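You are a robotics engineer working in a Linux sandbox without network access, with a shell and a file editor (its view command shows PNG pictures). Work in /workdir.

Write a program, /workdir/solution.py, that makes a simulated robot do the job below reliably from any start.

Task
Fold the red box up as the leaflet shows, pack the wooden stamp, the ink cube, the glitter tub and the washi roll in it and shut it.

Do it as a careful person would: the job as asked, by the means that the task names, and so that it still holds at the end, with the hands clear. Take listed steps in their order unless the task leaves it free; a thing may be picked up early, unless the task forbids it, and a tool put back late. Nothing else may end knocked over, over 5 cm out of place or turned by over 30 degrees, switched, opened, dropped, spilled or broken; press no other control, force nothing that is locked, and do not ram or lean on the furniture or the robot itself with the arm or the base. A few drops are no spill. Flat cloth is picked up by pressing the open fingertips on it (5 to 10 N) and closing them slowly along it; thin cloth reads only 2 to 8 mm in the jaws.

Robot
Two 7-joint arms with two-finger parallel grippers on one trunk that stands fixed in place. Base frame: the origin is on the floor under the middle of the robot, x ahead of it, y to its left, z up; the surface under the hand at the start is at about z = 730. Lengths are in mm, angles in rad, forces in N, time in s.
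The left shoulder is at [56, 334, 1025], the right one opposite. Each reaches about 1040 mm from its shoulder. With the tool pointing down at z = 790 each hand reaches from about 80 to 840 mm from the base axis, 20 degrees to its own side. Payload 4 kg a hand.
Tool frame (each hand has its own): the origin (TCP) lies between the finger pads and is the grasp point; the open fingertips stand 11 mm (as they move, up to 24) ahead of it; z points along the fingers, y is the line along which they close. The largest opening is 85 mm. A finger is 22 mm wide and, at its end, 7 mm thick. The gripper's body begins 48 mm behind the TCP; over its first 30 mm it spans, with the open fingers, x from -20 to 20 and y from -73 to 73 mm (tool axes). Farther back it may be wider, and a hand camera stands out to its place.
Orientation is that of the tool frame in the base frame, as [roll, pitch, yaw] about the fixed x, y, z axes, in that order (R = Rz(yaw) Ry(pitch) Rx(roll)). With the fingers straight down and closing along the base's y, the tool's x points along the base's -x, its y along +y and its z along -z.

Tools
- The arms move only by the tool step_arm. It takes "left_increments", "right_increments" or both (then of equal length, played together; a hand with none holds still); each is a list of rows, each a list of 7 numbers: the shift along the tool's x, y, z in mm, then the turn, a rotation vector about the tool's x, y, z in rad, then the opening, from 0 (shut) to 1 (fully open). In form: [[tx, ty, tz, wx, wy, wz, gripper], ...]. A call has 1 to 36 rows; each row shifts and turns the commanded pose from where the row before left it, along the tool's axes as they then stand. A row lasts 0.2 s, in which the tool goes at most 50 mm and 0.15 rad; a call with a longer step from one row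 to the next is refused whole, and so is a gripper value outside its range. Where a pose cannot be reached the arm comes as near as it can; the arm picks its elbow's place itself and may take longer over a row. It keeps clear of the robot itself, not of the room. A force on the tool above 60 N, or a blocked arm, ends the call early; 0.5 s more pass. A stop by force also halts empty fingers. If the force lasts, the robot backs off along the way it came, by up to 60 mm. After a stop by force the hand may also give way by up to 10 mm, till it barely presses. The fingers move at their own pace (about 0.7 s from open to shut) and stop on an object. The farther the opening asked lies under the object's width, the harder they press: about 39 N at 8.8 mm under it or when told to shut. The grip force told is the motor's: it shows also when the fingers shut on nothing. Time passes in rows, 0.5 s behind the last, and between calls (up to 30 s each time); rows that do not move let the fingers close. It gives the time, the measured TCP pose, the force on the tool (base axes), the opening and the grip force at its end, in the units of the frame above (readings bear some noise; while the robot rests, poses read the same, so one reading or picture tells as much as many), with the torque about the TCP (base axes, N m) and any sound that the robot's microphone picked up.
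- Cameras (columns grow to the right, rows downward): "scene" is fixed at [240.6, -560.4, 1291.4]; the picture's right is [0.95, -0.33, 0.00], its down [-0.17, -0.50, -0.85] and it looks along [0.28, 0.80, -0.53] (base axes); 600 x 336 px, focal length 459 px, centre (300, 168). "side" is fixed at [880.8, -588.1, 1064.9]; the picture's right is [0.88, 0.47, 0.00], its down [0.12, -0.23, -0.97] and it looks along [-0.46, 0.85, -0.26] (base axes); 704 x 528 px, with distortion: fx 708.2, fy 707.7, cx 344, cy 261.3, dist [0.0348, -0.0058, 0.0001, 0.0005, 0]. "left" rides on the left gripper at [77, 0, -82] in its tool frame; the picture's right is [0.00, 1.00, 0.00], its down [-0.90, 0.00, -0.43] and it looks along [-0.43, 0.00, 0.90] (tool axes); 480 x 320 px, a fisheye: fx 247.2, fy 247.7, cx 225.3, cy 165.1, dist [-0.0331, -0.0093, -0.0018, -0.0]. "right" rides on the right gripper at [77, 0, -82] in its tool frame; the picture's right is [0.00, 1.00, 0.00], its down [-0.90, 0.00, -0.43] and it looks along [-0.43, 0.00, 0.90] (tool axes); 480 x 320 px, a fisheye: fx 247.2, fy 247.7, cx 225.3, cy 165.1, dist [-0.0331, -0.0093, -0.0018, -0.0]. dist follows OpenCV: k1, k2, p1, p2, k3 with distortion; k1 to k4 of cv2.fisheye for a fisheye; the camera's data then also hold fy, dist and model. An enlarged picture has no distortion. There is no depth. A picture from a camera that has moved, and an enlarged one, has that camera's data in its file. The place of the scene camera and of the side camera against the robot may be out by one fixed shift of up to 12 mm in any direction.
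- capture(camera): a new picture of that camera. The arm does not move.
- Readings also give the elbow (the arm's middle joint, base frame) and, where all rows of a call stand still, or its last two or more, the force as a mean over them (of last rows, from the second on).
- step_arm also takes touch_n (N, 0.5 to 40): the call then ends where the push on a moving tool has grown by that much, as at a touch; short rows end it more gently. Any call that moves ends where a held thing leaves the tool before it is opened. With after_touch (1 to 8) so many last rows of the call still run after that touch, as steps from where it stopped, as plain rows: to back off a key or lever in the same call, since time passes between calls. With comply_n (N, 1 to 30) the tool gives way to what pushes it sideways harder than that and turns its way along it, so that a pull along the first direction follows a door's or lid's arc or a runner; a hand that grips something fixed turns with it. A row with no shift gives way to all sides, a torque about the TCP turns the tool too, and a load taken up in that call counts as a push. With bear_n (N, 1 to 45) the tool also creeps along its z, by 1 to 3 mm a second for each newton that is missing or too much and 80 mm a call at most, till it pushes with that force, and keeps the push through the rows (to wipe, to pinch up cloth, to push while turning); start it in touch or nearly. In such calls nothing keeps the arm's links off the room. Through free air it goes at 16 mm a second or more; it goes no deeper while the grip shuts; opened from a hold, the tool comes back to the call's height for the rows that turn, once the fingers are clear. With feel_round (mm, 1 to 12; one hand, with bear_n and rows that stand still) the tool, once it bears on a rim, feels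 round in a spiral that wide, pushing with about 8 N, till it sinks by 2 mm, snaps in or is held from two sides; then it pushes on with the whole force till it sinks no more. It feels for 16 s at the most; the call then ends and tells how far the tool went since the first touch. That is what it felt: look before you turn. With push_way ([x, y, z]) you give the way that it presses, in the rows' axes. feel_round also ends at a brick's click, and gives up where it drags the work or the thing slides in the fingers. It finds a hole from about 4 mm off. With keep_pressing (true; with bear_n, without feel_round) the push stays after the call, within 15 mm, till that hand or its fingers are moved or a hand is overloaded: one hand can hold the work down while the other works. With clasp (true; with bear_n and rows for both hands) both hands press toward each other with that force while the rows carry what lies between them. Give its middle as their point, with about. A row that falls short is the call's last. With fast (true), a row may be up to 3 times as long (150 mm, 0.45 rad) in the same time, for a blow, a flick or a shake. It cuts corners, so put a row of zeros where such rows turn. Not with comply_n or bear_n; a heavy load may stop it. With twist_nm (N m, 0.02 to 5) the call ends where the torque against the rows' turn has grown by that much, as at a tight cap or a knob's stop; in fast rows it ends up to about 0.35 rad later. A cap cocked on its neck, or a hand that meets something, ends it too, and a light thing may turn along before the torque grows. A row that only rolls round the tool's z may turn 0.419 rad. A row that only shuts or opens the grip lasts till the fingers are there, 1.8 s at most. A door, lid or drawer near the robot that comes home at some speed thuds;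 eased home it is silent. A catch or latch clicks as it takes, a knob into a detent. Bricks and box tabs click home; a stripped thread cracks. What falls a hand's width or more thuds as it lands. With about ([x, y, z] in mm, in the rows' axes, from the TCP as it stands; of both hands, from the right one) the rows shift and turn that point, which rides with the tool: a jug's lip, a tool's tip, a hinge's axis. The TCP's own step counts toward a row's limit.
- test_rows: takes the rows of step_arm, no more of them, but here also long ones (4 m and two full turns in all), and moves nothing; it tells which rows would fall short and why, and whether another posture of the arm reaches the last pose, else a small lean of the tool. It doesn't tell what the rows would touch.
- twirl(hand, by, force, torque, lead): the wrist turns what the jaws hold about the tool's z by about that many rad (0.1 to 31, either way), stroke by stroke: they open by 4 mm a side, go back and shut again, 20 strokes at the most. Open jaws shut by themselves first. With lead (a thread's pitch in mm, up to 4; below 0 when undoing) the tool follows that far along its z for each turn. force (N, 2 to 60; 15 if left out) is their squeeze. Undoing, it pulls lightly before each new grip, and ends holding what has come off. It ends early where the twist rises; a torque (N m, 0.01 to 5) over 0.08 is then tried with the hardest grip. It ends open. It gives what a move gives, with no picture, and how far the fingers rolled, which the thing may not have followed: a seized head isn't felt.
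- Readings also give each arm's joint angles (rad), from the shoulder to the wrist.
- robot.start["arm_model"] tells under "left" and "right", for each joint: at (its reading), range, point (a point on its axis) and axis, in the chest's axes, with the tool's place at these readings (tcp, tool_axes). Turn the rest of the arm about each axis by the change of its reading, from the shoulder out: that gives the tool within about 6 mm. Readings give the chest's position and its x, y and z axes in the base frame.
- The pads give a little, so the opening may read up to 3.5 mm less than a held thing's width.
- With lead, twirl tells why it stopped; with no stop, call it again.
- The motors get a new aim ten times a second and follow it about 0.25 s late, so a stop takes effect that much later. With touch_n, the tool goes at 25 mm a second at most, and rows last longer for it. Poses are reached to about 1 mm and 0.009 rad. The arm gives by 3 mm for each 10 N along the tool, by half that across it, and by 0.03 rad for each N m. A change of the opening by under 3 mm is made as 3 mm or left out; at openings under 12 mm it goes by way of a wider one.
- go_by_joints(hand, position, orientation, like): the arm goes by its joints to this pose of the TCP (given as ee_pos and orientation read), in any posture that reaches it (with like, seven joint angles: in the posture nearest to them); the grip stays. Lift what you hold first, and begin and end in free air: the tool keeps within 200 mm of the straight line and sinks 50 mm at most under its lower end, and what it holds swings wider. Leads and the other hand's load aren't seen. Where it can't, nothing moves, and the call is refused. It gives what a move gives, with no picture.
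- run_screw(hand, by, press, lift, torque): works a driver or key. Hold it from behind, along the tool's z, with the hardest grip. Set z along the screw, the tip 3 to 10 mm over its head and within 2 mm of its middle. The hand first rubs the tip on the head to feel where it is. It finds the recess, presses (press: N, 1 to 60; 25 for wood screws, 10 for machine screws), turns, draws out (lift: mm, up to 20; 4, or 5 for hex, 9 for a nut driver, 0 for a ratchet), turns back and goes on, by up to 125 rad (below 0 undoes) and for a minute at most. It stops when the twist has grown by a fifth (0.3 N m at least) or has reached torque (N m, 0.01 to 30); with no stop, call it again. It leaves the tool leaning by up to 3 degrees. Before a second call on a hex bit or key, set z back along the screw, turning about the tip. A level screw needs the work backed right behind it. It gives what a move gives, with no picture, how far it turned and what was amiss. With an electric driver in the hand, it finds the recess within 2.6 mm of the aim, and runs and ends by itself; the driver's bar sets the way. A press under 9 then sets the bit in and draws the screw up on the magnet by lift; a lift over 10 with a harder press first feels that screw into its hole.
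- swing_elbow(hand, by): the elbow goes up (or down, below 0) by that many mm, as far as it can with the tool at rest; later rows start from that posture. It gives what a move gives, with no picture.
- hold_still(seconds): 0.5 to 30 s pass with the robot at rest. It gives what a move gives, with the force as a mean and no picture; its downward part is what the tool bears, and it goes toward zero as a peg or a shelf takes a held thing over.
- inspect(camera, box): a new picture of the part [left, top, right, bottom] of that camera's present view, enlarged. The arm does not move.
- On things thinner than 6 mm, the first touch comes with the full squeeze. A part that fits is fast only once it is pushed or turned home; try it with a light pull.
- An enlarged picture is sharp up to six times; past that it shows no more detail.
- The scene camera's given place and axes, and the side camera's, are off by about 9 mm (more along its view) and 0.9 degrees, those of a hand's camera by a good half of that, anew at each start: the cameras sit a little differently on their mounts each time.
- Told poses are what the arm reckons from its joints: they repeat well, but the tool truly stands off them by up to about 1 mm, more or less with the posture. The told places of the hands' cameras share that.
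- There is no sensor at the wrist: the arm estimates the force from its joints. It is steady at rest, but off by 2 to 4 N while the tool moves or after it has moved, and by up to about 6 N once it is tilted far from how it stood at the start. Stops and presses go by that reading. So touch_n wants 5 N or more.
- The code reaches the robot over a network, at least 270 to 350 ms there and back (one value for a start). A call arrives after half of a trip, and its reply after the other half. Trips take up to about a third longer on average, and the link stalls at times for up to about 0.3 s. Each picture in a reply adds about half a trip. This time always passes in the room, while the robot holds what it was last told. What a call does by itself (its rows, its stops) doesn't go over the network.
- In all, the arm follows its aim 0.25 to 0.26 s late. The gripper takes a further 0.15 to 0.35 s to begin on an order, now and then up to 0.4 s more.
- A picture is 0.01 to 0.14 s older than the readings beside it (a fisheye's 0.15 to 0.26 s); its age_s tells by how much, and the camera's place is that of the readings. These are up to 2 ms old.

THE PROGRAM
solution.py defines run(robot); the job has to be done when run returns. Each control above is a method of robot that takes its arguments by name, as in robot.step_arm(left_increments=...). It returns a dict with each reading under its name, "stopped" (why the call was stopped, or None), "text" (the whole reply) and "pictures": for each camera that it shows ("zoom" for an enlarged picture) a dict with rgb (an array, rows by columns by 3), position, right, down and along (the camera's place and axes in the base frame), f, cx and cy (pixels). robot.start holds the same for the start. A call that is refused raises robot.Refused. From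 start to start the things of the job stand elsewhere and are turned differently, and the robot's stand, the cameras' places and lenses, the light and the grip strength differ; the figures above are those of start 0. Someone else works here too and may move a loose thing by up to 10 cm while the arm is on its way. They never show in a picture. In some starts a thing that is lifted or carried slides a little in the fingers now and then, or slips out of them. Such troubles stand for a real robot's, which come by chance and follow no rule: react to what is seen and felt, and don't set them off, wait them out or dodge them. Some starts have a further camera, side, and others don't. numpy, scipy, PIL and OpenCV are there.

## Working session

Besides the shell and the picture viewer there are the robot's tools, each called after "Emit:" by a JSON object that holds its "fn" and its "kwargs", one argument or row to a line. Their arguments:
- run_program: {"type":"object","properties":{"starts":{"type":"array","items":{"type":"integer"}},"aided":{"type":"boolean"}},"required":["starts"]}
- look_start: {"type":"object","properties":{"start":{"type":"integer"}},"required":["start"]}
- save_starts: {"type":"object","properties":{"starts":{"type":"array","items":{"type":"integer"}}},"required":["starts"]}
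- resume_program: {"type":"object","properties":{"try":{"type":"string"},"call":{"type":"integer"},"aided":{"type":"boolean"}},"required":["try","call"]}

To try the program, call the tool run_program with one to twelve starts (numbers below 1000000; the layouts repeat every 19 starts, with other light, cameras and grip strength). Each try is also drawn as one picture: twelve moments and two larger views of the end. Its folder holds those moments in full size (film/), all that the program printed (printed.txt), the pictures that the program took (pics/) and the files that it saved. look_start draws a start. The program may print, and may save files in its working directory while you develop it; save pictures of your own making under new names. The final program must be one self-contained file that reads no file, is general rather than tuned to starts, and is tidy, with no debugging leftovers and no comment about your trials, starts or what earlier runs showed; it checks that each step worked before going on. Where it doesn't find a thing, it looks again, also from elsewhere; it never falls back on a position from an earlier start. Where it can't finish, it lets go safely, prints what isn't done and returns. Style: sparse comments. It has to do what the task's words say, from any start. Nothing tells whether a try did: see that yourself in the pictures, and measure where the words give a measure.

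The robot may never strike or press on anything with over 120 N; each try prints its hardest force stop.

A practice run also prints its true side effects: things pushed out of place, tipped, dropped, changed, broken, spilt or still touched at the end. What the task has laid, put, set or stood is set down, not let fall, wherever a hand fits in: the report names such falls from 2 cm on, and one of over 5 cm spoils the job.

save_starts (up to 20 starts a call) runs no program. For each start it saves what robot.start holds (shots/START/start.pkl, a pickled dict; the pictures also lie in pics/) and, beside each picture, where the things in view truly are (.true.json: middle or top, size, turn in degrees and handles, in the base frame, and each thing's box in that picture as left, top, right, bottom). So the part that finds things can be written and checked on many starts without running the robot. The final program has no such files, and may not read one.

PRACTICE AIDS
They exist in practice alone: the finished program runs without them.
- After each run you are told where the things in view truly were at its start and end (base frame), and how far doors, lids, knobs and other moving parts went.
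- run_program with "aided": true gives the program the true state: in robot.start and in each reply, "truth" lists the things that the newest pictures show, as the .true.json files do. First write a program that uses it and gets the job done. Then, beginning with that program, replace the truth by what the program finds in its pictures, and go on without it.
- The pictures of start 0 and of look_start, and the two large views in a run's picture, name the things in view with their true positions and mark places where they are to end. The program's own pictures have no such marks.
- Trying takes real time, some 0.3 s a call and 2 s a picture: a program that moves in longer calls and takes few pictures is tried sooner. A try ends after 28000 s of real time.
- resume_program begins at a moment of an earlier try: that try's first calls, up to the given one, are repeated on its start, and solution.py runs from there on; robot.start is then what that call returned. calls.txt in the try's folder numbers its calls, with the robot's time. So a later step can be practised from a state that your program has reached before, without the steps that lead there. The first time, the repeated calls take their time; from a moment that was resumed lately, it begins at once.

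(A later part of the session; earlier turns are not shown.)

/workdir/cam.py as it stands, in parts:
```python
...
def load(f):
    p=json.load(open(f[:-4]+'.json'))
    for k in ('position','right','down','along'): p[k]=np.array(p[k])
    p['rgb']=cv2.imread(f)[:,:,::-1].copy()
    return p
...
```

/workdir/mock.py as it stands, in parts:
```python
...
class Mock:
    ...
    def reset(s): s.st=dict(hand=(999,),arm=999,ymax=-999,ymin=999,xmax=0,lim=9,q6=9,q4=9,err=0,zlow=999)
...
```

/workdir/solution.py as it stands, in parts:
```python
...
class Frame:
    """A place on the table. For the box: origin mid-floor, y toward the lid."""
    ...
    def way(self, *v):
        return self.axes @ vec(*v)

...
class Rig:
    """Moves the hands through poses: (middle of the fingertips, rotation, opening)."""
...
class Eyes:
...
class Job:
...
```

```bash
cd /workdir && cp dry.py old/dry_stub.py && cat > dry.py <<'EOF'
import sys,json,glob,types
from mock import *
G={};exec(open('solution.py').read(),G);Job,Eyes,Rig,Frame=(G[n] for n in('Job','Eyes','Rig','Frame'))
rng=np.random.default_rng(int(sys.argv[2]) if len(sys.argv)>2 else 0)
SHOW=sys.argv[3].split(',') if len(sys.argv)>3 else []
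class M(Mock):
    def __init__(s,k):
        super().__init__(k);s.T={}
        for f in glob.glob(f'shots/{k}/pics/*.true.json'):
            d=json.load(open(f))
            for t in d if isinstance(d,list) else d['things']: s.T[t['name']]=t
        s.T.setdefault('washi roll',dict(name='washi roll',centre=[600,300,740],yaw=0))
Eyes.snap=lambda s,h:None
def box(s,views,place,shapes,loose,calibrating=False):
    j=G['JOB'][0];b=place or G['truebox'](r.T)
    if getattr(j,'dragged',None) is not None and b is not j.dragged:
        o=j.dragged;j.dragged=None;t=abs(b.yaw-o.yaw);d=np.linalg.norm(b.origin-o.origin)
        b=Frame(*(b.origin[:2]+rng.normal(size=2)*(3+.03*d+.15*t)+[3,0]),b.yaw+rng.normal()*(.6+.12*t))
    return types.SimpleNamespace(box=b,folds=dict(shapes[0]),support=1)
Eyes.box=box
Eyes.things=lambda s,v,e,names,d:{n:e.get(n) or Frame(*r.T[n]['centre'][:2],r.T[n]['yaw']) for n in names}
Job.peek=Job.dump=lambda s:None
Rig.give=lambda s,h:s.pg;Rig.holds=lambda s,h:True
def pry(f):
    def g(s,hand,edge,out,*a):
        s.rig.pg=s.box.way(*out,0)*7;x=f(s,hand,edge,out,*a);return x
    return g
Job.pry=pry(Job.pry);Rig.pg=np.zeros(3);Rig.clicks=property(lambda s:2,lambda s,v:None)
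def note(s,*a):
    if a[0]=='==':
        t=r.st
        if s.step in SHOW or t['hand'][0]<8 or t['arm']<10 or t['err']>3 or t['ymax']>470: print(f"\n  {s.step}: hand {t['hand']} arms {t['arm']:.0f} y {t['ymin']:.0f}..{t['ymax']:.0f} xmax {t['xmax']:.0f} lim {t['lim']:.2f} q6 {t['q6']:.2f} q4 {t['q4']:.2f} err {t['err']:.1f} t {r.t:.0f}",end='')
        r.reset();s.step=a[1]
    elif a[0]=='park': print(' P',a[1][:3],a[2][0],end=',')
    elif a[0]=='drag': s.dragged=s.box;print(' d'+a[1],end=',')
Job.note=note;Job.dump=lambda s:note(s,'==','end')
for k in eval(sys.argv[1]):
    print(k,end=' ');r=M(k);G['run'](r);print()
EOF
time python dry.py "[1,9]" 0 find_all,prepare,fold_sides,fold_ears,fold_front,fold_back,fold_lid,pack,shut_lid
```

```text
1 
  find_all: hand (242, 'llink3', 'rcam') arms 328 y -354..446 xmax 653 lim 0.34 q6 1.26 q4 1.28 err 0.0 t 20 dr,
  prepare: hand (112, 'llink3', 'rcam') arms 158 y -436..405 xmax 665 lim 0.25 q6 0.40 q4 1.17 err 0.0 t 87
  fold_sides: hand (6, 'rblock', 'lblock') arms 37 y -392..339 xmax 758 lim 0.29 q6 0.03 q4 0.51 err 0.0 t 163
  fold_ears: hand (7, 'llink3', 'rlink3') arms 125 y -448..382 xmax 714 lim 0.39 q6 0.39 q4 0.94 err 0.0 t 254
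  fold_front: hand (12, 'llink3', 'rlink3') arms 59 y -521..407 xmax 650 lim 0.42 q6 0.24 q4 1.24 err 0.0 t 330
  fold_back: hand (49, 'lfinger', 'rlink3') arms 184 y -604..294 xmax 619 lim 0.12 q6 0.55 q4 1.22 err 0.0 t 379
  fold_lid: hand (12, 'llink3', 'rlink3') arms 128 y -462..245 xmax 750 lim 0.20 q6 0.44 q4 1.18 err 0.0 t 505
  pack: hand (123, 'lcam', 'rlink3') arms 182 y -440..395 xmax 807 lim 0.17 q6 0.64 q4 0.66 err 0.0 t 640The box is folded, packed and shut.

  shut_lid: hand (39, 'rlink3', 'lblock') arms 131 y -599..400 xmax 652 lim 0.24 q6 0.56 q4 1.07 err 0.0 t 720
9 
  find_all: hand (242, 'llink3', 'rcam') arms 327 y -414..480 xmax 633 lim 0.43 q6 1.25 q4 1.37 err 0.0 t 20 P woo r, P was l, dr, dr, dl, dl, dr,
  prepare: hand (112, 'llink3', 'rcam') arms 158 y -421..405 xmax 723 lim 0.25 q6 0.27 q4 0.65 err 0.0 t 236
  fold_sides: hand (6, 'rblock', 'lblock') arms 44 y -359..345 xmax 713 lim 0.16 q6 0.00 q4 0.78 err 0.0 t 312
  fold_ears: hand (7, 'llink3', 'rlink3') arms 130 y -443..383 xmax 674 lim 0.26 q6 0.25 q4 1.12 err 0.0 t 402
  fold_front: hand (12, 'llink3', 'rlink3') arms 58 y -516..404 xmax 611 lim 0.41 q6 0.16 q4 1.38 err 0.0 t 479
  fold_back: hand (49, 'lfinger', 'rlink3') arms 176 y -611..301 xmax 568 lim 0.17 q6 0.48 q4 1.36 err 0.0 t 527
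  fold_lid: hand (12, 'llink2', 'rlink2') arms 136 y -463..250 xmax 697 lim 0.02 q6 0.31 q4 1.33 err 0.0 t 653
  pack: hand (104, 'lcam', 'rlink3') arms 188 y -441..395 xmax 724 lim 0.04 q6 0.42 q4 1.03 err 0.0 t 788The box is folded, packed and shut.

  shut_lid: hand (39, 'rlink3', 'lblock') arms 130 y -600..400 xmax 601 lim 0.25 q6 0.48 q4 1.23 err 0.0 t 868
real	0m21.220s
user	0m21.387s
sys	0m0.024s
```

Emit:
{"fn": "run_program", "kwargs": {
  "starts": [20,23,26,27,29,31,32,35],
  "aided": true
}}

```text
start 20: the program ran to its end; ended at 1390 s after 632 calls; force stops 0; side effects: none; picture: runs/050_start20/film.png
truly, at the start (base frame, mm): red box middle [526.0, 109.0, 731.0], turned 159.0 degrees; wooden stamp middle [758.0, -82.0, 740.0], turned 54.0 degrees; red box inside top [525.0, 108.0, 733.0], turned 159.0 degrees; ink cube middle [700.0, -169.0, 739.0], turned -150.0 degrees; glitter tub middle [648.0, 305.0, 741.0], turned 84.0 degrees; washi roll middle [765.0, 139.0, 740.0], turned -48.0 degrees; red box right front ear middle [463.0, 239.0, 731.0], turned to -0.0 degrees (shut 90.0, open 0.0); red box front wall middle [561.0, 198.0, 731.0], turned to -0.0 degrees (shut 90.0, open 0.0); red box wall top middle [571.0, 224.0, 731.0], turned to -0.0 degrees (shut 90.0, open 0.0); red box inner wall middle [581.0, 249.0, 731.0], turned to 0.0 degrees (shut 90.0, open 0.0); red box right side middle [428.0, 148.0, 731.0], turned to -0.0 degrees (shut 90.0, open 0.0); red box lid flap middle [426.0, -144.0, 731.0], turned to 0.0 degrees (shut 90.0, open 0.0); red box lid middle [458.0, -64.0, 731.0], turned to -0.0 degrees (shut 90.0, open 0.0); red box left front ear middle [660.0, 161.0, 731.0], turned to -0.0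 degrees (shut 90.0, open 0.0); red box left lid wing middle [545.0, -102.0, 731.0], turned to 0.0 degrees (shut 90.0, open 0.0); red box right back ear middle [393.0, 59.0, 731.0], turned to 0.0 degrees (shut 90.0, open 0.0)
truly, at the end (base frame, mm): red box middle [499.0, -51.0, 731.0], turned -176.0 degrees; wooden stamp middle [535.0, -82.0, 743.0], turned 4.0 degrees; red box inside top [499.0, -53.0, 733.0], turned -176.0 degrees; ink cube middle [469.0, -82.0, 742.0], turned -176.0 degrees; glitter tub middle [530.0, -21.0, 744.0], turned 137.0 degrees; washi roll middle [463.0, -23.0, 743.0], turned 49.0 degrees; red box wall top middle [495.0, 17.0, 779.0], turned to 92.4 degrees (shut 90.0, open 0.0); red box left back ear middle [558.0, -116.0, 756.0], turned to 89.4 degrees (shut 90.0, open 0.0); red box back wall middle [504.0, -124.0, 756.0], turned to 87.5 degrees (shut 90.0, open 0.0); red box front wall middle [494.0, 21.0, 756.0], turned to 89.4 degrees (shut 90.0, open 0.0); red box inner wall middle [495.0, 13.0, 756.0], turned to 86.8 degrees (shut 90.0, open 0.0); red box lid flap middle [495.0, 9.0, 757.0], turned to 85.8 degrees (shut 90.0, open 0.0); red box right front ear middle [442.0, 14.0, 756.0], turned to 89.6 degrees (shut 90.0, open 0.0); red box left front ear middle [547.0, 21.0, 756.0], turned to 89.6 degrees (shut 90.0, open 0.0); red box lid middle [500.0, -58.0, 778.0], turned to 93.9 degrees (shut 90.0, open 0.0); red box right back ear middle [449.0, -123.0, 756.0], turned to 89.4 degrees (shut 90.0, open 0.0)
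truly, parts that move: red box right front ear turns from 90 (shut) to 0 (open) degrees: -0 at the start, -8.6 to 148.3 on the way, 89.6 at the end; red box front wall turns from 90 (shut) to 0 (open) degrees: -0 at the start, -0 to 90.6 on the way, 89.4 at the end; red box wall top turns from 90 (shut) to 0 (open) degrees: -0 at the start, -0 to 95 on the way, 92.4 at the end; red box inner wall turns from 90 (shut) to 0 (open) degrees: 0 at the start, 0 to 132.2 on the way, 86.8 at the end; red box right side turns from 90 (shut) to 0 (open) degrees: -0 at the start, -0 to 138.6 on the way, 89.6 at the end; red box lid flap turns from 90 (shut) to 0 (open) degrees: 0 at the start, 0 to 125.9 on the way, 85.8 at the end; red box lid turns from 90 (shut) to 0 (open) degrees: -0 at the start, -0 to 93.9 on the way, 93.9 at the end; red box left front ear turns from 90 (shut) to 0 (open) degrees: -0 at the start, -11.9 to 147.4 on the way, 89.6 at the end
8,-47,730] [430,200,730] | gripped woo l 9.6 0.0 46 15.1 0.0 <21 wo-moved461> <23 wo-ERR463 wo-moved463> | park wooden stamp left [296,-48,730] [430,200,730] | gripped woo l 9.9 0.0 46 15.1 0.0 <27 wo-moved463> <29 wo-ERR464 wo-moved464> | park wooden stamp left [295,-48,730] [430,200,730] | gripped woo l 10.0 0.0 46 14.8 0.2 <33 wo-moved464> <35 wo-ERR464 wo-moved464> | park wooden stamp left [295,-49,730] [430,200,730] | gripped woo l 10.0 0.0 46 15.7 0.0 <39 wo-moved464> <41 wo-ERR464 wo-moved464> | park wooden stamp left [295,-48,730] [430,200,730] | gripped woo l 10.0 0.0 46 14.8 0.1 <45 wo-moved463> <47 wo-ERR462 wo-moved461> | park wooden stamp left [297,-48,730] [430,200,730] | gripped woo l 8.0 0.0 46 14.8 0.1 <51 wo-moved462> <53 wo-ERR463 wo-moved463> | park wooden stamp left [296,-48,730] [430,200,730] | gripped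 woo l 9.9 0.0 46 15.1 0.0 <57 wo-moved463> <59 wo-ERR464 wo-moved464> | park wooden stamp left [295,-48,730] [430,200,730] | gripped woo l 10.0 0.0 46 15.1 0.1 <63 wo-moved464> <65 wo-ERR462 wo-moved462> | park wooden stamp left [297,-48,730] [430,200,730] | gripped woo l 8.0 0.0 46 15.7 0.1 <69 wo-moved461> <71 wo-ERR461 wo-moved460> | park wooden stamp left [298,-47,730] [430,200,730] | gripped woo l 8.0 0.0 46 15.1 0.1 <75 wo-moved461> <83 sup0.97/1664> 
== fold_sides t=655 | pry -4.8 7.9 S+=82 <89 S+~82 box(489,-51,183) sup0.73/186> | pry -0.8 9.4 S-=83 <93 S-~83> 
== fold_ears t=736 S+=78 BE+=90 <99 BE+~91> S-=80 BE-=88 <101 BE-~89> FE+=88 <107 FE+~89> FE-=87 <109 FE-~84> 
== fold_front t=841 | pry -3.3 10.9 IW=72 <113 WT~21 IW~54> | pinch 22.0 [-46,-62,32] 0 !heard: click, click / stopped in row 7 (left hand): the held thing left the tool; the comm | lock 9.5 2 WT=93 FE-=90 FW=89 IW=86 S+=90 S-=90 <115 FW~88> 
== fold_back t=934 <121 BW~42 floor~42> 
== fold_lid t=987 BW=41 | pry -0.5 6.5 W+=91 <125 W+~94 box(501,-51,184)> | pry -3.9 7.7 W-=92 <129 W-~91 sup0.74/113> | pry 0.8 10.5 flap=74 <133 flap~74> <135 sup0.67/108> 
== pack t=1120 | gripped ink r 74.3 0.0 34 34.0 18.0 | down 34.0 [0,0,9] | gripped woo r 55.8 16.1 36 36.0 19.0 | down 36.0 [0,1,9] <149 wo-ERR7> | gripped was l 15 6.9 42 40.0 7.0 !stopped in row 13 (left hand): the force on the tool changed by as much as was asked; the  | down 39.6 [0,-1,11] | gripped gli l 45 0.0 40 39.6 17.6 | down 39.6 [0,1,8] 
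== shut_lid t=1287 <167 sup0.72/97> flap=92 L=84 BW=86 <169 BW~87 flap~72 L~84> flap=86 L=94 <171 BW~86 L~93 flap~86> The box is folded, packed and shut.

end t=1390

start 23: the program ran to its end; ended at 952 s after 394 calls; force stops 0; side effects: none; picture: runs/050_start23/film.png
truly, at the start (base frame, mm): red box middle [531.0, -52.0, 732.0], turned -147.0 degrees; wooden stamp middle [723.0, 15.0, 740.0], turned 53.0 degrees; red box inside top [532.0, -53.0, 733.0], turned -147.0 degrees; ink cube middle [563.0, 200.0, 739.0], turned 95.0 degrees; glitter tub middle [549.0, 436.0, 741.0], turned 68.0 degrees; washi roll middle [669.0, 266.0, 740.0], turned -32.0 degrees; red box right side middle [442.0, -109.0, 732.0], turned to -0.0 degrees (shut 90.0, open 0.0); red box right front ear middle [390.0, -27.0, 732.0], turned to -0.0 degrees (shut 90.0, open 0.0); red box front wall middle [480.0, 29.0, 732.0], turned to -0.0 degrees (shut 90.0, open 0.0); red box right back ear middle [494.0, -189.0, 732.0], turned to -0.0 degrees (shut 90.0, open 0.0); red box wall top middle [465.0, 52.0, 732.0], turned to 0.0 degrees (shut 90.0, open 0.0); red box back wall middle [583.0, -133.0, 732.0], turned to -0.1 degrees (shut 90.0, open 0.0); red box inner wall middle [450.0, 75.0, 732.0], turned to 0.0 degrees (shut 90.0, open 0.0); red box left side middle [620.0, 5.0, 732.0], turned to -0.0 degrees (shut 90.0, open 0.0); red box left front ear middle [568.0, 87.0, 732.0], turned to -0.0 degrees (shut 90.0, open 0.0); red box right lid wing middle [553.0, -263.0, 731.0], turned to 0.0 degrees (shut 90.0, open 0.0)
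truly, at the end (base frame, mm): red box middle [532.0, -45.0, 731.0], turned 179.0 degrees; wooden stamp middle [500.0, -78.0, 743.0], turned 0.0 degrees; red box inside top [532.0, -47.0, 733.0], turned 179.0 degrees; ink cube middle [565.0, -78.0, 742.0], turned 179.0 degrees; glitter tub middle [567.0, -19.0, 744.0], turned 99.0 degrees; washi roll middle [500.0, -17.0, 743.0], turned 34.0 degrees; red box wall top middle [533.0, 24.0, 780.0], turned to 85.7 degrees (shut 90.0, open 0.0); red box left back ear middle [585.0, -115.0, 756.0], turned to 89.4 degrees (shut 90.0, open 0.0); red box back wall middle [530.0, -118.0, 756.0], turned to 87.3 degrees (shut 90.0, open 0.0); red box front wall middle [533.0, 27.0, 756.0], turned to 89.4 degrees (shut 90.0, open 0.0); red box lid flap middle [533.0, 15.0, 760.0], turned to 87.2 degrees (shut 90.0, open 0.0); red box inner wall middle [533.0, 20.0, 756.0], turned to 93.4 degrees (shut 90.0, open 0.0); red box left front ear middle [586.0, 22.0, 756.0], turned to 89.6 degrees (shut 90.0, open 0.0); red box right front ear middle [481.0, 24.0, 756.0], turned to 89.6 degrees (shut 90.0, open 0.0); red box lid middle [532.0, -52.0, 780.0], turned to 92.4 degrees (shut 90.0, open 0.0); red box right back ear middle [476.0, -112.0, 756.0], turned to 89.4 degrees (shut 90.0, open 0.0)
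truly, parts that move: red box right side turns from 90 (shut) to 0 (open) degrees: -0 at the start, -0 to 138.2 on the way, 89.3 at the end; red box right front ear turns from 90 (shut) to 0 (open) degrees: -0 at the start, -7.7 to 148.5 on the way, 89.6 at the end; red box front wall turns from 90 (shut) to 0 (open) degrees: -0 at the start, -0 to 90.7 on the way, 89.4 at the end; red box right back ear turns from 90 (shut) to 0 (open) degrees: -0 at the start, -7.6 to 150.3 on the way, 89.4 at the end; red box wall top turns from 90 (shut) to 0 (open) degrees: 0 at the start, 0 to 87.2 on the way, 85.7 at the end; red box back wall turns from 90 (shut) to 0 (open) degrees: -0.1 at the start, -0.5 to 91.2 on the way, 87.3 at the end; red box inner wall turns from 90 (shut) to 0 (open) degrees: 0 at the start, 0 to 132 on the way, 93.4 at the end; red box left side turns from 90 (shut) to 0 (open) degrees: -0 at the start, -0 to 139.8 on the way, 89.4 at the end

== find_all t=0 <5 box(531,-51,212) sup0.97/1188> 
== prepare t=37 | park ink cube left [564,199,730] [625,185,730] <6 gl-ERR9> | gripped ink l 15.0 0.0 34 34.5 16.0 | down 34.5 [0,-1,8] | drag r 272.0 -90.0 [500,-45,180] <12 box(526,-52,179)> | drag r 272.0 90.0 [500,-45,180] <16 box(511,-44,178)> <24 sup0.98/1630> 
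== fold_sides t=203 | pry -4.4 7.7 S+=82 <30 S+~82 box(521,-49,178)> | pry -1.7 9.1 S-=83 <34 S-~83> 
== fold_ears t=285 BE+=89 S+=78 <40 BE+~91> S-=77 BE-=88 <42 BE-~90> FE+=88 <48 FE+~89> FE-=90 <50 FE-~88> 
== fold_front t=395 | pry -2.1 10.9 IW=72 <54 WT~33 IW~43> | pinch 10.5 [-47,-67,27] 0 !heard: click, click / stopped in row 7 (left hand): the held thing left the tool; the comm | lock 9.3 2 WT=85 IW=94 FW=89 S+=89 S-=89 <56 FW~88> 
== fold_back t=483 <62 BW~44 floor~44> 
== fold_lid t=536 BW=42 | pry -1.3 6.0 W+=91 <66 W+~92 box(531,-46,180)> | pry -2.5 7.7 W-=92 <70 W-~93> | pry 0.5 10.5 flap=75 <74 flap~74> <78 sup0.69/142> 
== pack t=669 | gripped woo l 346.5 7.9 36 36.3 20.0 | down 36.0 [1,0,9] | gripped ink l 23.7 0.0 34 33.9 16.3 | down 33.9 [0,0,8] | gripped was l 30 0.0 42 40.5 12.0 !stopped in row 13 (left hand): the force on the tool changed by as much as was asked; the  | down 40.5 [0,0,9] | gripped gli l 45 0.0 40 39.6 20.1 | down 39.6 [1,0,8] 
== shut_lid t=848 flap=92 L=84 BW=86 <110 BW~85 flap~72 L~85 sup0.73/135> flap=87 L=92 <112 BW~97 L~81 flap~72> The box is folded, packed and shut.

end t=951

start 26: the program ran to its end; ended at 324 s after 108 calls; force stops 0; side effects: none; picture: runs/050_start26/film.png
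truly, at the start (base frame, mm): red box middle [435.0, 33.0, 731.0], turned -156.0 degrees; wooden stamp middle [639.0, 170.0, 740.0], turned 112.0 degrees; red box inside top [436.0, 32.0, 733.0], turned -156.0 degrees; ink cube middle [674.0, -20.0, 739.0], turned -72.0 degrees; glitter tub middle [583.0, 362.0, 741.0], turned -161.0 degrees; washi roll middle [593.0, 261.0, 740.0], turned -83.0 degrees; red box lid middle [511.0, -137.0, 731.0], turned to -0.0 degrees (shut 90.0, open 0.0); red box left lid wing middle [599.0, -101.0, 731.0], turned to 0.0 degrees (shut 90.0, open 0.0); red box back wall middle [474.0, -54.0, 731.0], turned to -0.0 degrees (shut 90.0, open 0.0); red box left back ear middle [570.0, -11.0, 731.0], turned to 0.0 degrees (shut 90.0, open 0.0); red box lid flap middle [545.0, -215.0, 731.0], turned to 0.0 degrees (shut 90.0, open 0.0); red box right lid wing middle [425.0, -178.0, 731.0], turned to 0.0 degrees (shut 90.0, open 0.0); red box right back ear middle [377.0, -96.0, 731.0], turned to 0.0 degrees (shut 90.0, open 0.0); red box left side middle [531.0, 76.0, 731.0], turned to -0.0 degrees (shut 90.0, open 0.0); red box right side middle [338.0, -9.0, 731.0], turned to -0.0 degrees (shut 90.0, open 0.0); red box left front ear middle [492.0, 165.0, 731.0], turned to -0.0 degrees (shut 90.0, open 0.0)
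truly, at the end (base frame, mm): red box middle [464.0, -43.0, 732.0], turned 178.0 degrees; wooden stamp middle [639.0, 170.0, 740.0], turned 112.0 degrees; red box inside top [464.0, -45.0, 733.0], turned 178.0 degrees; ink cube middle [674.0, -20.0, 739.0], turned -72.0 degrees; glitter tub middle [583.0, 362.0, 741.0], turned -161.0 degrees; washi roll middle [593.0, 261.0, 740.0], turned -83.0 degrees; red box left back ear middle [522.0, -112.0, 761.0], turned to 94.3 degrees (shut 90.0, open 0.0); red box right side middle [378.0, -40.0, 755.0], turned to 80.1 degrees (shut 90.0, open 0.0); red box left side middle [551.0, -47.0, 755.0], turned to 76.8 degrees (shut 90.0, open 0.0); red box right front ear middle [382.0, 57.0, 755.0], turned to -0.8 degrees (shut 90.0, open 0.0); red box left front ear middle [555.0, 51.0, 755.0], turned to -0.8 degrees (shut 90.0, open 0.0); red box right back ear middle [402.0, -109.0, 760.0], turned to 89.9 degrees (shut 90.0, open 0.0); red box front wall middle [468.0, 52.0, 732.0], turned to 0.0 degrees (shut 90.0, open 0.0); red box back wall middle [460.0, -139.0, 731.0], turned to -0.0 degrees (shut 90.0, open 0.0); red box left lid wing middle [551.0, -236.0, 732.0], turned to 0.0 degrees (shut 90.0, open 0.0); red box wall top middle [469.0, 80.0, 732.0], turned to -0.1 degrees (shut 90.0, open 0.0)
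truly, parts that move: red box lid turns from 90 (shut) to 0 (open) degrees: -0 at the start, -0 to -0 on the way, 0 at the end; red box left lid wing turns from 90 (shut) to 0 (open) degrees: 0 at the start, 0 to 0 on the way, 0 at the end; red box back wall turns from 90 (shut) to 0 (open) degrees: -0 at the start, -0 to -0 on the way, -0 at the end; red box left back ear turns from 90 (shut) to 0 (open) degrees: 0 at the start, -11.2 to 158.1 on the way, 94.3 at the end; red box lid flap turns from 90 (shut) to 0 (open) degrees: 0 at the start, 0 to 0 on the way, 0 at the end; red box right lid wing turns from 90 (shut) to 0 (open) degrees: 0 at the start, 0 to 0 on the way, 0 at the end; red box right back ear turns from 90 (shut) to 0 (open) degrees: 0 at the start, -13.2 to 151.5 on the way, 89.9 at the end; red box left side turns from 90 (shut) to 0 (open) degrees: -0 at the start, -0 to 139.9 on the way, 76.8 at the end

== find_all t=0 <5 box(435,32,203) sup0.96/1173> 
== prepare t=25 | drag l -147.0 90.0 [460,-45,180] <9 box(453,-44,177)> <17 sup0.98/1694> 
== fold_sides t=136 | pry -6.2 8.0 S+=84 <23 S+~83 box(461,-48,177)> | pry -1.4 9.0 S-=83 <27 S-~84> 
== fold_ears t=221 S+=80 BE+=90 <33 BE+~92> S-=79 BE-=88 <35 BE-~67> BE-=92 <37 BE-~67> <39 BE-~67> Stopped: an ear does not stay in. Not done: folding the ears; locking the front wall; folding the back wall; folding the lid's wings and flap; packing the four things; shutting the lid

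end t=323

start 27: the program ran to its end; ended at 498 s after 208 calls; force stops 1, the hardest at 61 N; side effects: none; picture: runs/050_start27/film.png
truly, at the start (base frame, mm): red box middle [452.0, 47.0, 731.0], turned -146.0 degrees; wooden stamp middle [612.0, 58.0, 743.0], turned 60.0 degrees; red box inside top [453.0, 46.0, 733.0], turned -146.0 degrees; ink cube middle [654.0, 192.0, 739.0], turned 163.0 degrees; glitter tub middle [700.0, 11.0, 741.0], turned -144.0 degrees; washi roll middle [578.0, 351.0, 740.0], turned -107.0 degrees; red box lid middle [556.0, -107.0, 731.0], turned to -0.0 degrees (shut 90.0, open 0.0); red box back wall middle [506.0, -32.0, 731.0], turned to 0.0 degrees (shut 90.0, open 0.0); red box right lid wing middle [479.0, -163.0, 731.0], turned to 0.0 degrees (shut 90.0, open 0.0); red box lid flap middle [604.0, -178.0, 731.0], turned to -0.0 degrees (shut 90.0, open 0.0); red box left lid wing middle [637.0, -56.0, 731.0], turned to 0.0 degrees (shut 90.0, open 0.0); red box right back ear middle [418.0, -90.0, 731.0], turned to 0.0 degrees (shut 90.0, open 0.0); red box left back ear middle [593.0, 27.0, 731.0], turned to -0.0 degrees (shut 90.0, open 0.0); red box right side middle [365.0, -12.0, 731.0], turned to 0.0 degrees (shut 90.0, open 0.0); red box left side middle [540.0, 106.0, 731.0], turned to -0.0 degrees (shut 90.0, open 0.0); red box front wall middle [399.0, 127.0, 732.0], turned to -0.0 degrees (shut 90.0, open 0.0)
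truly, at the end (base frame, mm): red box middle [488.0, -56.0, 732.0], turned 178.0 degrees; wooden stamp middle [659.0, 93.0, 740.0], turned 65.0 degrees; red box inside top [487.0, -58.0, 733.0], turned 178.0 degrees; ink cube middle [654.0, 192.0, 739.0], turned 163.0 degrees; glitter tub middle [700.0, 11.0, 741.0], turned -144.0 degrees; washi roll middle [578.0, 351.0, 740.0], turned -107.0 degrees; red box inner wall middle [490.0, 34.0, 794.0], turned to 72.9 degrees (shut 90.0, open 0.0); red box wall top middle [491.0, 47.0, 772.0], turned to 2.6 degrees (shut 90.0, open 0.0); red box left front ear middle [545.0, 12.0, 759.0], turned to 86.7 degrees (shut 90.0, open 0.0); red box right front ear middle [434.0, 16.0, 759.0], turned to 85.9 degrees (shut 90.0, open 0.0); red box right side middle [403.0, -54.0, 755.0], turned to 83.1 degrees (shut 90.0, open 0.0); red box front wall middle [490.0, 30.0, 751.0], turned to 51.9 degrees (shut 90.0, open 0.0); red box left side middle [572.0, -59.0, 756.0], turned to 83.6 degrees (shut 90.0, open 0.0); red box right back ear middle [428.0, -123.0, 759.0], turned to 90.0 degrees (shut 90.0, open 0.0); red box left back ear middle [543.0, -127.0, 758.0], turned to 89.2 degrees (shut 90.0, open 0.0); red box back wall middle [484.0, -152.0, 732.0], turned to -0.0 degrees (shut 90.0, open 0.0)
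truly, parts that move: red box lid turns from 90 (shut) to 0 (open) degrees: -0 at the start, -0 to -0 on the way, -0 at the end; red box back wall turns from 90 (shut) to 0 (open) degrees: 0 at the start, 0 to 0.3 on the way, -0 at the end; red box right lid wing turns from 90 (shut) to 0 (open) degrees: 0 at the start, 0 to 0 on the way, 0 at the end; red box lid flap turns from 90 (shut) to 0 (open) degrees: -0 at the start, -0 to -0 on the way, 0 at the end; red box left lid wing turns from 90 (shut) to 0 (open) degrees: 0 at the start, 0 to 0 on the way, 0 at the end; red box right back ear turns from 90 (shut) to 0 (open) degrees: 0 at the start, -10.8 to 151.7 on the way, 90 at the end; red box left back ear turns from 90 (shut) to 0 (open) degrees: -0 at the start, -11.9 to 150.6 on the way, 89.2 at the end; red box right side turns from 90 (shut) to 0 (open) degrees: 0 at the start, 0 to 139.7 on the way, 83.1 at the end

== find_all t=0 <5 box(452,47,214) sup0.94/1152> 
== prepare t=38 | park wooden stamp left [612,63,730] [660,95,730] | gripped woo l 86.2 0.0 46 46.4 15.7 | down 46.4 [0,0,8] <10 gl-ERR33 gl-moved31> | drag r 272.0 90.0 [460,-45,180] <12 box(502,-51,176)> <14 gl-ERR33> | drag r 272.0 90.0 [460,-45,180] <16 box(477,-45,178)> <18 gl-ERR33> | drag r 272.0 90.0 [460,-45,180] <22 gl-ERR33> | drag r 272.0 90.0 [460,-45,180] <26 gl-ERR33> | drag r 272.0 90.0 [460,-45,180] <36 sup0.97/1632> 
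== fold_sides t=245 | pry -6.5 8.3 S+=83 <42 S+~84> | pry -1.3 8.9 S-=83 <46 S-~83 box(483,-45,178)> 
== fold_ears t=328 BE+=90 S+=80 <52 BE+~91> BE-=89 S-=79 <54 BE-~90> FE+=86 <60 FE+~86> FE-=87 <62 FE-~87> 
== fold_front t=438 | pry -3.2 11.2 IW=72 <66 WT~22 IW~53> | pinch 29.6 [-45,-56,44] 0 !stopped in row 3 (left hand): the force on the tool passed its limit at 61 N (the readings Stopped: stopped in row 3 (left hand): the force on the tool passed its limit at 61 N (the readings are from after the stop); the commanded pose is now the measured one. Not done: locking the front wall; folding the back wall; folding the lid's wings and flap; packing the four things; shutting the lid

end t=498

start 29: the program ran to its end; ended at 1024 s after 418 calls; force stops 0; side effects: none; picture: runs/050_start29/film.png
truly, at the start (base frame, mm): red box middle [444.0, 190.0, 731.0], turned 154.0 degrees; wooden stamp middle [635.0, 19.0, 740.0], turned 39.0 degrees; red box inside top [443.0, 188.0, 733.0], turned 154.0 degrees; ink cube middle [643.0, 190.0, 739.0], turned 10.0 degrees; glitter tub middle [647.0, 335.0, 741.0], turned -128.0 degrees; washi roll middle [556.0, 383.0, 740.0], turned -101.0 degrees; red box lid middle [363.0, 22.0, 731.0], turned to -0.0 degrees (shut 90.0, open 0.0); red box left lid wing middle [447.0, -22.0, 731.0], turned to 0.0 degrees (shut 90.0, open 0.0); red box lid flap middle [325.0, -55.0, 731.0], turned to 0.0 degrees (shut 90.0, open 0.0); red box back wall middle [402.0, 104.0, 731.0], turned to -0.0 degrees (shut 90.0, open 0.0); red box right lid wing middle [276.0, 61.0, 731.0], turned to 0.0 degrees (shut 90.0, open 0.0); red box right front ear middle [392.0, 324.0, 731.0], turned to -0.0 degrees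 (shut 90.0, open 0.0); red box left back ear middle [497.0, 58.0, 731.0], turned to 0.0 degrees (shut 90.0, open 0.0); red box right back ear middle [308.0, 150.0, 731.0], turned to 0.0 degrees (shut 90.0, open 0.0); red box inner wall middle [509.0, 325.0, 731.0], turned to 0.0 degrees (shut 90.0, open 0.0); red box wall top middle [498.0, 301.0, 731.0], turned to -0.0 degrees (shut 90.0, open 0.0)
truly, at the end (base frame, mm): red box middle [479.0, -47.0, 731.0], turned -180.0 degrees; wooden stamp middle [445.0, -78.0, 743.0], turned 91.0 degrees; red box inside top [479.0, -49.0, 733.0], turned -180.0 degrees; ink cube middle [511.0, -79.0, 742.0], turned 91.0 degrees; glitter tub middle [445.0, -20.0, 744.0], turned -82.0 degrees; washi roll middle [512.0, -21.0, 743.0], turned -61.0 degrees; red box wall top middle [479.0, 21.0, 779.0], turned to 91.0 degrees (shut 90.0, open 0.0); red box left back ear middle [534.0, -116.0, 756.0], turned to 89.4 degrees (shut 90.0, open 0.0); red box back wall middle [479.0, -120.0, 756.0], turned to 87.7 degrees (shut 90.0, open 0.0); red box front wall middle [479.0, 25.0, 756.0], turned to 89.4 degrees (shut 90.0, open 0.0); red box inner wall middle [479.0, 17.0, 756.0], turned to 88.2 degrees (shut 90.0, open 0.0); red box lid flap middle [479.0, 13.0, 757.0], turned to 86.2 degrees (shut 90.0, open 0.0); red box left front ear middle [531.0, 21.0, 756.0], turned to 89.6 degrees (shut 90.0, open 0.0); red box lid middle [479.0, -54.0, 778.0], turned to 93.6 degrees (shut 90.0, open 0.0); red box left lid wing middle [555.0, -52.0, 760.0], turned to 92.5 degrees (shut 90.0, open 0.0); red box left side middle [561.0, -47.0, 756.0], turned to 89.4 degrees (shut 90.0, open 0.0)
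truly, parts that move: red box lid turns from 90 (shut) to 0 (open) degrees: -0 at the start, -0 to 93.6 on the way, 93.6 at the end; red box left lid wing turns from 90 (shut) to 0 (open) degrees: 0 at the start, 0 to 155.7 on the way, 92.5 at the end; red box lid flap turns from 90 (shut) to 0 (open) degrees: 0 at the start, 0 to 125.4 on the way, 86.2 at the end; red box back wall turns from 90 (shut) to 0 (open) degrees: -0 at the start, -0.8 to 91.1 on the way, 87.7 at the end; red box right lid wing turns from 90 (shut) to 0 (open) degrees: 0 at the start, 0 to 151.9 on the way, 90.5 at the end; red box right front ear turns from 90 (shut) to 0 (open) degrees: -0 at the start, -9.8 to 147.2 on the way, 89.6 at the end; red box left back ear turns from 90 (shut) to 0 (open) degrees: 0 at the start, -12.6 to 150.4 on the way, 89.4 at the end; red box right back ear turns from 90 (shut) to 0 (open) degrees: 0 at the start, -9.8 to 152.5 on the way, 89.4 at the end

== find_all t=0 <5 box(444,190,154) sup0.91/1063> 
== prepare t=37 | drag r 272.0 -90.0 [460,-45,180] <9 box(423,-49,184)> | drag r 272.0 90.0 [460,-45,180] <13 box(447,-45,181)> | drag l -147.0 90.0 [460,-45,180] <17 box(457,-46,179)> <25 sup0.95/1650> 
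== fold_sides t=213 <29 sup0.70/284> | pry -7.7 8.0 S+=83 <31 S+~84 box(464,-48,179) sup0.71/205> | pry -1.8 9.3 S-=84 <35 S-~84> 
== fold_ears t=301 S+=79 BE+=91 <41 BE+~90> S-=80 BE-=90 <43 BE-~91> FE+=88 <49 FE+~88> FE-=87 <51 FE-~88> 
== fold_front t=412 | pry -2.5 -1.0 | pry -3.8 -0.5 <57 box(470,-46,180)> | pry -3.2 10.0 IW=73 <59 WT~21 IW~56> | pinch 19.5 [-45,-62,30] 0 !heard: click, click / stopped in row 7 (left hand): the held thing left the tool; the comm | lock 9.6 2 WT=90 FE-=90 IW=89 FW=89 S+=90 S-=90 <61 FW~89> 
== fold_back t=526 <67 BW~43 floor~42 ERR(-4,-1,0.9)> 
== fold_lid t=581 BW=42 | pry -0.0 5.7 W+=91 <71 W+~94 box(480,-47,181)> <73 sup0.73/107> | pry -5.8 8.0 W-=93 <75 W-~97 sup0.65/120> <77 box(473,-51,180) ERR(-3,-2,0.5)> | pry 0.1 10.0 flap=74 <79 flap~73 ERR(-5,-0,1.2)> 
== pack t=726 | gripped woo l 67.7 0.0 46 46.0 18.3 | down 46.0 [1,0,8] <92 in-ERR11 wa-ERR8 in-moved77> <94 in-moved14> <96 sup0.65/188> <97 gl-ERR7 wa-ERR11> | gripped ink l 34.2 0.0 34 34.1 18.2 | down 34.1 [0,0,8] | gripped gli l 45 0.0 40 39.5 18.4 !stopped in row 13 (left hand): the force on the tool changed by as much as was asked; the  | down 39.5 [0,0,8] | gripped was l 45 0.0 42 40.3 13.2 | down 40.3 [0,-1,8] 
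== shut_lid t=920 flap=92 L=83 BW=86 <121 BW~89 flap~72 L~82 box(480,-47,181)> flap=86 L=94 <123 BW~87 L~93 flap~86> The box is folded, packed and shut.

end t=1024

start 31: the program ran to its end; ended at 1044 s after 451 calls; force stops 0; side effects: none; picture: runs/050_start31/film.png
truly, at the start (base frame, mm): red box middle [405.0, 77.0, 732.0], turned -169.0 degrees; wooden stamp middle [599.0, -55.0, 740.0], turned 16.0 degrees; red box inside top [405.0, 76.0, 733.0], turned -169.0 degrees; ink cube middle [657.0, 175.0, 739.0], turned 79.0 degrees; glitter tub middle [626.0, 253.0, 741.0], turned 40.0 degrees; washi roll middle [629.0, 62.0, 740.0], turned -57.0 degrees; red box left lid wing middle [533.0, -91.0, 731.0], turned to 0.0 degrees (shut 90.0, open 0.0); red box lid middle [439.0, -106.0, 731.0], turned to 0.1 degrees (shut 90.0, open 0.0); red box left back ear middle [526.0, 3.0, 732.0], turned to -0.0 degrees (shut 90.0, open 0.0); red box lid flap middle [455.0, -190.0, 731.0], turned to -0.0 degrees (shut 90.0, open 0.0); red box left front ear middle [490.0, 193.0, 732.0], turned to -0.0 degrees (shut 90.0, open 0.0); red box back wall middle [423.0, -17.0, 732.0], turned to -0.1 degrees (shut 90.0, open 0.0); red box inner wall middle [377.0, 225.0, 732.0], turned to 0.0 degrees (shut 90.0, open 0.0); red box wall top middle [382.0, 198.0, 732.0], turned to 0.0 degrees (shut 90.0, open 0.0); red box front wall middle [387.0, 171.0, 732.0], turned to -0.0 degrees (shut 90.0, open 0.0); red box right lid wing middle [346.0, -126.0, 731.0], turned to 0.0 degrees (shut 90.0, open 0.0)
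truly, at the end (base frame, mm): red box middle [477.0, -46.0, 731.0], turned -180.0 degrees; wooden stamp middle [445.0, -75.0, 743.0], turned -89.0 degrees; red box inside top [477.0, -47.0, 733.0], turned -180.0 degrees; ink cube middle [442.0, -19.0, 742.0], turned -89.0 degrees; glitter tub middle [510.0, -18.0, 744.0], turned 93.0 degrees; washi roll middle [509.0, -76.0, 743.0], turned 15.0 degrees; red box wall top middle [477.0, 23.0, 779.0], turned to 92.3 degrees (shut 90.0, open 0.0); red box left back ear middle [532.0, -114.0, 756.0], turned to 89.4 degrees (shut 90.0, open 0.0); red box back wall middle [477.0, -118.0, 756.0], turned to 87.4 degrees (shut 90.0, open 0.0); red box front wall middle [477.0, 26.0, 756.0], turned to 89.4 degrees (shut 90.0, open 0.0); red box inner wall middle [477.0, 19.0, 756.0], turned to 86.9 degrees (shut 90.0, open 0.0); red box lid flap middle [477.0, 15.0, 757.0], turned to 86.0 degrees (shut 90.0, open 0.0); red box right front ear middle [424.0, 23.0, 756.0], turned to 89.6 degrees (shut 90.0, open 0.0); red box left front ear middle [529.0, 23.0, 756.0], turned to 89.6 degrees (shut 90.0, open 0.0); red box lid middle [477.0, -53.0, 778.0], turned to 93.7 degrees (shut 90.0, open 0.0); red box right back ear middle [422.0, -114.0, 756.0], turned to 89.4 degrees (shut 90.0, open 0.0)
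truly, parts that move: red box left lid wing turns from 90 (shut) to 0 (open) degrees: 0 at the start, 0 to 154.5 on the way, 91.9 at the end; red box lid turns from 90 (shut) to 0 (open) degrees: 0.1 at the start, 0 to 93.7 on the way, 93.7 at the end; red box left back ear turns from 90 (shut) to 0 (open) degrees: -0 at the start, -12 to 150.3 on the way, 89.4 at the end; red box lid flap turns from 90 (shut) to 0 (open) degrees: -0 at the start, -0 to 124.9 on the way, 86 at the end; red box left front ear turns from 90 (shut) to 0 (open) degrees: -0 at the start, -12 to 147.6 on the way, 89.6 at the end; red box back wall turns from 90 (shut) to 0 (open) degrees: -0.1 at the start, -0.2 to 90.9 on the way, 87.4 at the end; red box inner wall turns from 90 (shut) to 0 (open) degrees: 0 at the start, 0 to 130.3 on the way, 86.9 at the end; red box wall top turns from 90 (shut) to 0 (open) degrees: 0 at the start, -0.2 to 95.1 on the way, 92.3 at the end

== find_all t=0 <5 box(404,76,190) sup0.96/1071> 
== prepare t=25 | park wooden stamp right [600,-55,730] [660,-115,730] | gripped woo r 15.3 0.0 46 46.0 20.1 | down 46.0 [0,0,8] | park washi roll left [628,61,730] [660,65,730] | gripped was l 45 0.0 42 40.0 7.8 | down 40.0 [1,0,8] | drag l -147.0 90.0 [460,-45,180] <15 box(448,-48,176)> | drag r 272.0 90.0 [460,-45,180] <19 box(455,-45,179)> <27 sup0.97/1686> 
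== fold_sides t=231 | pry -7.8 8.1 S+=83 <33 S+~84 box(465,-47,179) sup0.71/197> | pry -1.1 9.6 S-=83 <37 S-~84> 
== fold_ears t=318 S+=79 BE+=90 <43 BE+~90> BE-=89 S-=78 <45 BE-~91> FE+=88 <51 FE+~89> FE-=87 <53 FE-~83> 
== fold_front t=427 | pry -3.4 -1.2 | pry -3.9 -0.7 | pry -3.4 9.9 IW=71 <61 WT~28 IW~48> | pinch 9.2 [-46,-68,24] 0 !heard: click, click / stopped in row 7 (left hand): the held thing left the tool; the comm | lock 9.7 2 WT=93 FE-=90 FW=89 IW=86 S+=90 S-=90 <63 FW~87> 
== fold_back t=540 <65 box(471,-46,180)> <69 BW~42 floor~42> 
== fold_lid t=594 BW=41 | pry 0.0 6.3 W+=90 <73 W+~92 sup0.74/109> | pry -1.0 7.7 W-=92 <77 W-~92> | pry -0.5 10.2 flap=74 <81 flap~72> 
== pack t=731 | gripped woo r 20.3 0.0 46 46.0 20.1 | down 46.0 [0,1,8] | gripped was l 45 0.0 42 39.6 7.4 | down 40.0 [0,0,8] | gripped ink l 8.0 0.0 34 34.5 16.8 !stopped in row 17 (left hand): the held thing left the tool; the commanded pose is now the | down 28.3 [168,109,70] <103 in-moved85> <105 sup0.72/185> | gripped ink l 37.5 0.0 34 34.0 20.4 | down 34.0 [0,0,8] | gripped gli l 45 0.0 40 39.6 20.2 !stopped in row 13 (left hand): the force on the tool changed by as much as was asked; the  | down 39.6 [1,0,9] 
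== shut_lid t=943 flap=92 L=84 BW=86 <123 BW~88 flap~90 L~83> flap=86 L=94 <125 BW~87 L~93 flap~86> The box is folded, packed and shut.

end t=1044

start 32: the program ran to its end; ended at 944 s after 383 calls; force stops 0; side effects: none; picture: runs/050_start32/film.png
truly, at the start (base frame, mm): red box middle [481.0, 5.0, 731.0], turned 174.0 degrees; wooden stamp middle [637.0, -191.0, 740.0], turned -99.0 degrees; red box inside top [481.0, 3.0, 733.0], turned 174.0 degrees; ink cube middle [667.0, 17.0, 739.0], turned 121.0 degrees; glitter tub middle [490.0, 349.0, 741.0], turned 154.0 degrees; washi roll middle [577.0, 228.0, 740.0], turned 91.0 degrees; red box lid middle [461.0, -180.0, 731.0], turned to -0.0 degrees (shut 90.0, open 0.0); red box back wall middle [471.0, -90.0, 731.0], turned to -0.0 degrees (shut 90.0, open 0.0); red box right lid wing middle [366.0, -173.0, 731.0], turned to 0.0 degrees (shut 90.0, open 0.0); red box right back ear middle [366.0, -78.0, 731.0], turned to 0.0 degrees (shut 90.0, open 0.0); red box lid flap middle [452.0, -266.0, 731.0], turned to 0.0 degrees (shut 90.0, open 0.0); red box left lid wing middle [555.0, -194.0, 731.0], turned to 0.0 degrees (shut 90.0, open 0.0); red box inner wall middle [498.0, 154.0, 731.0], turned to 0.0 degrees (shut 90.0, open 0.0); red box left back ear middle [576.0, -101.0, 731.0], turned to 0.0 degrees (shut 90.0, open 0.0); red box wall top middle [495.0, 127.0, 731.0], turned to -0.0 degrees (shut 90.0, open 0.0); red box right side middle [376.0, 16.0, 731.0], turned to -0.0 degrees (shut 90.0, open 0.0)
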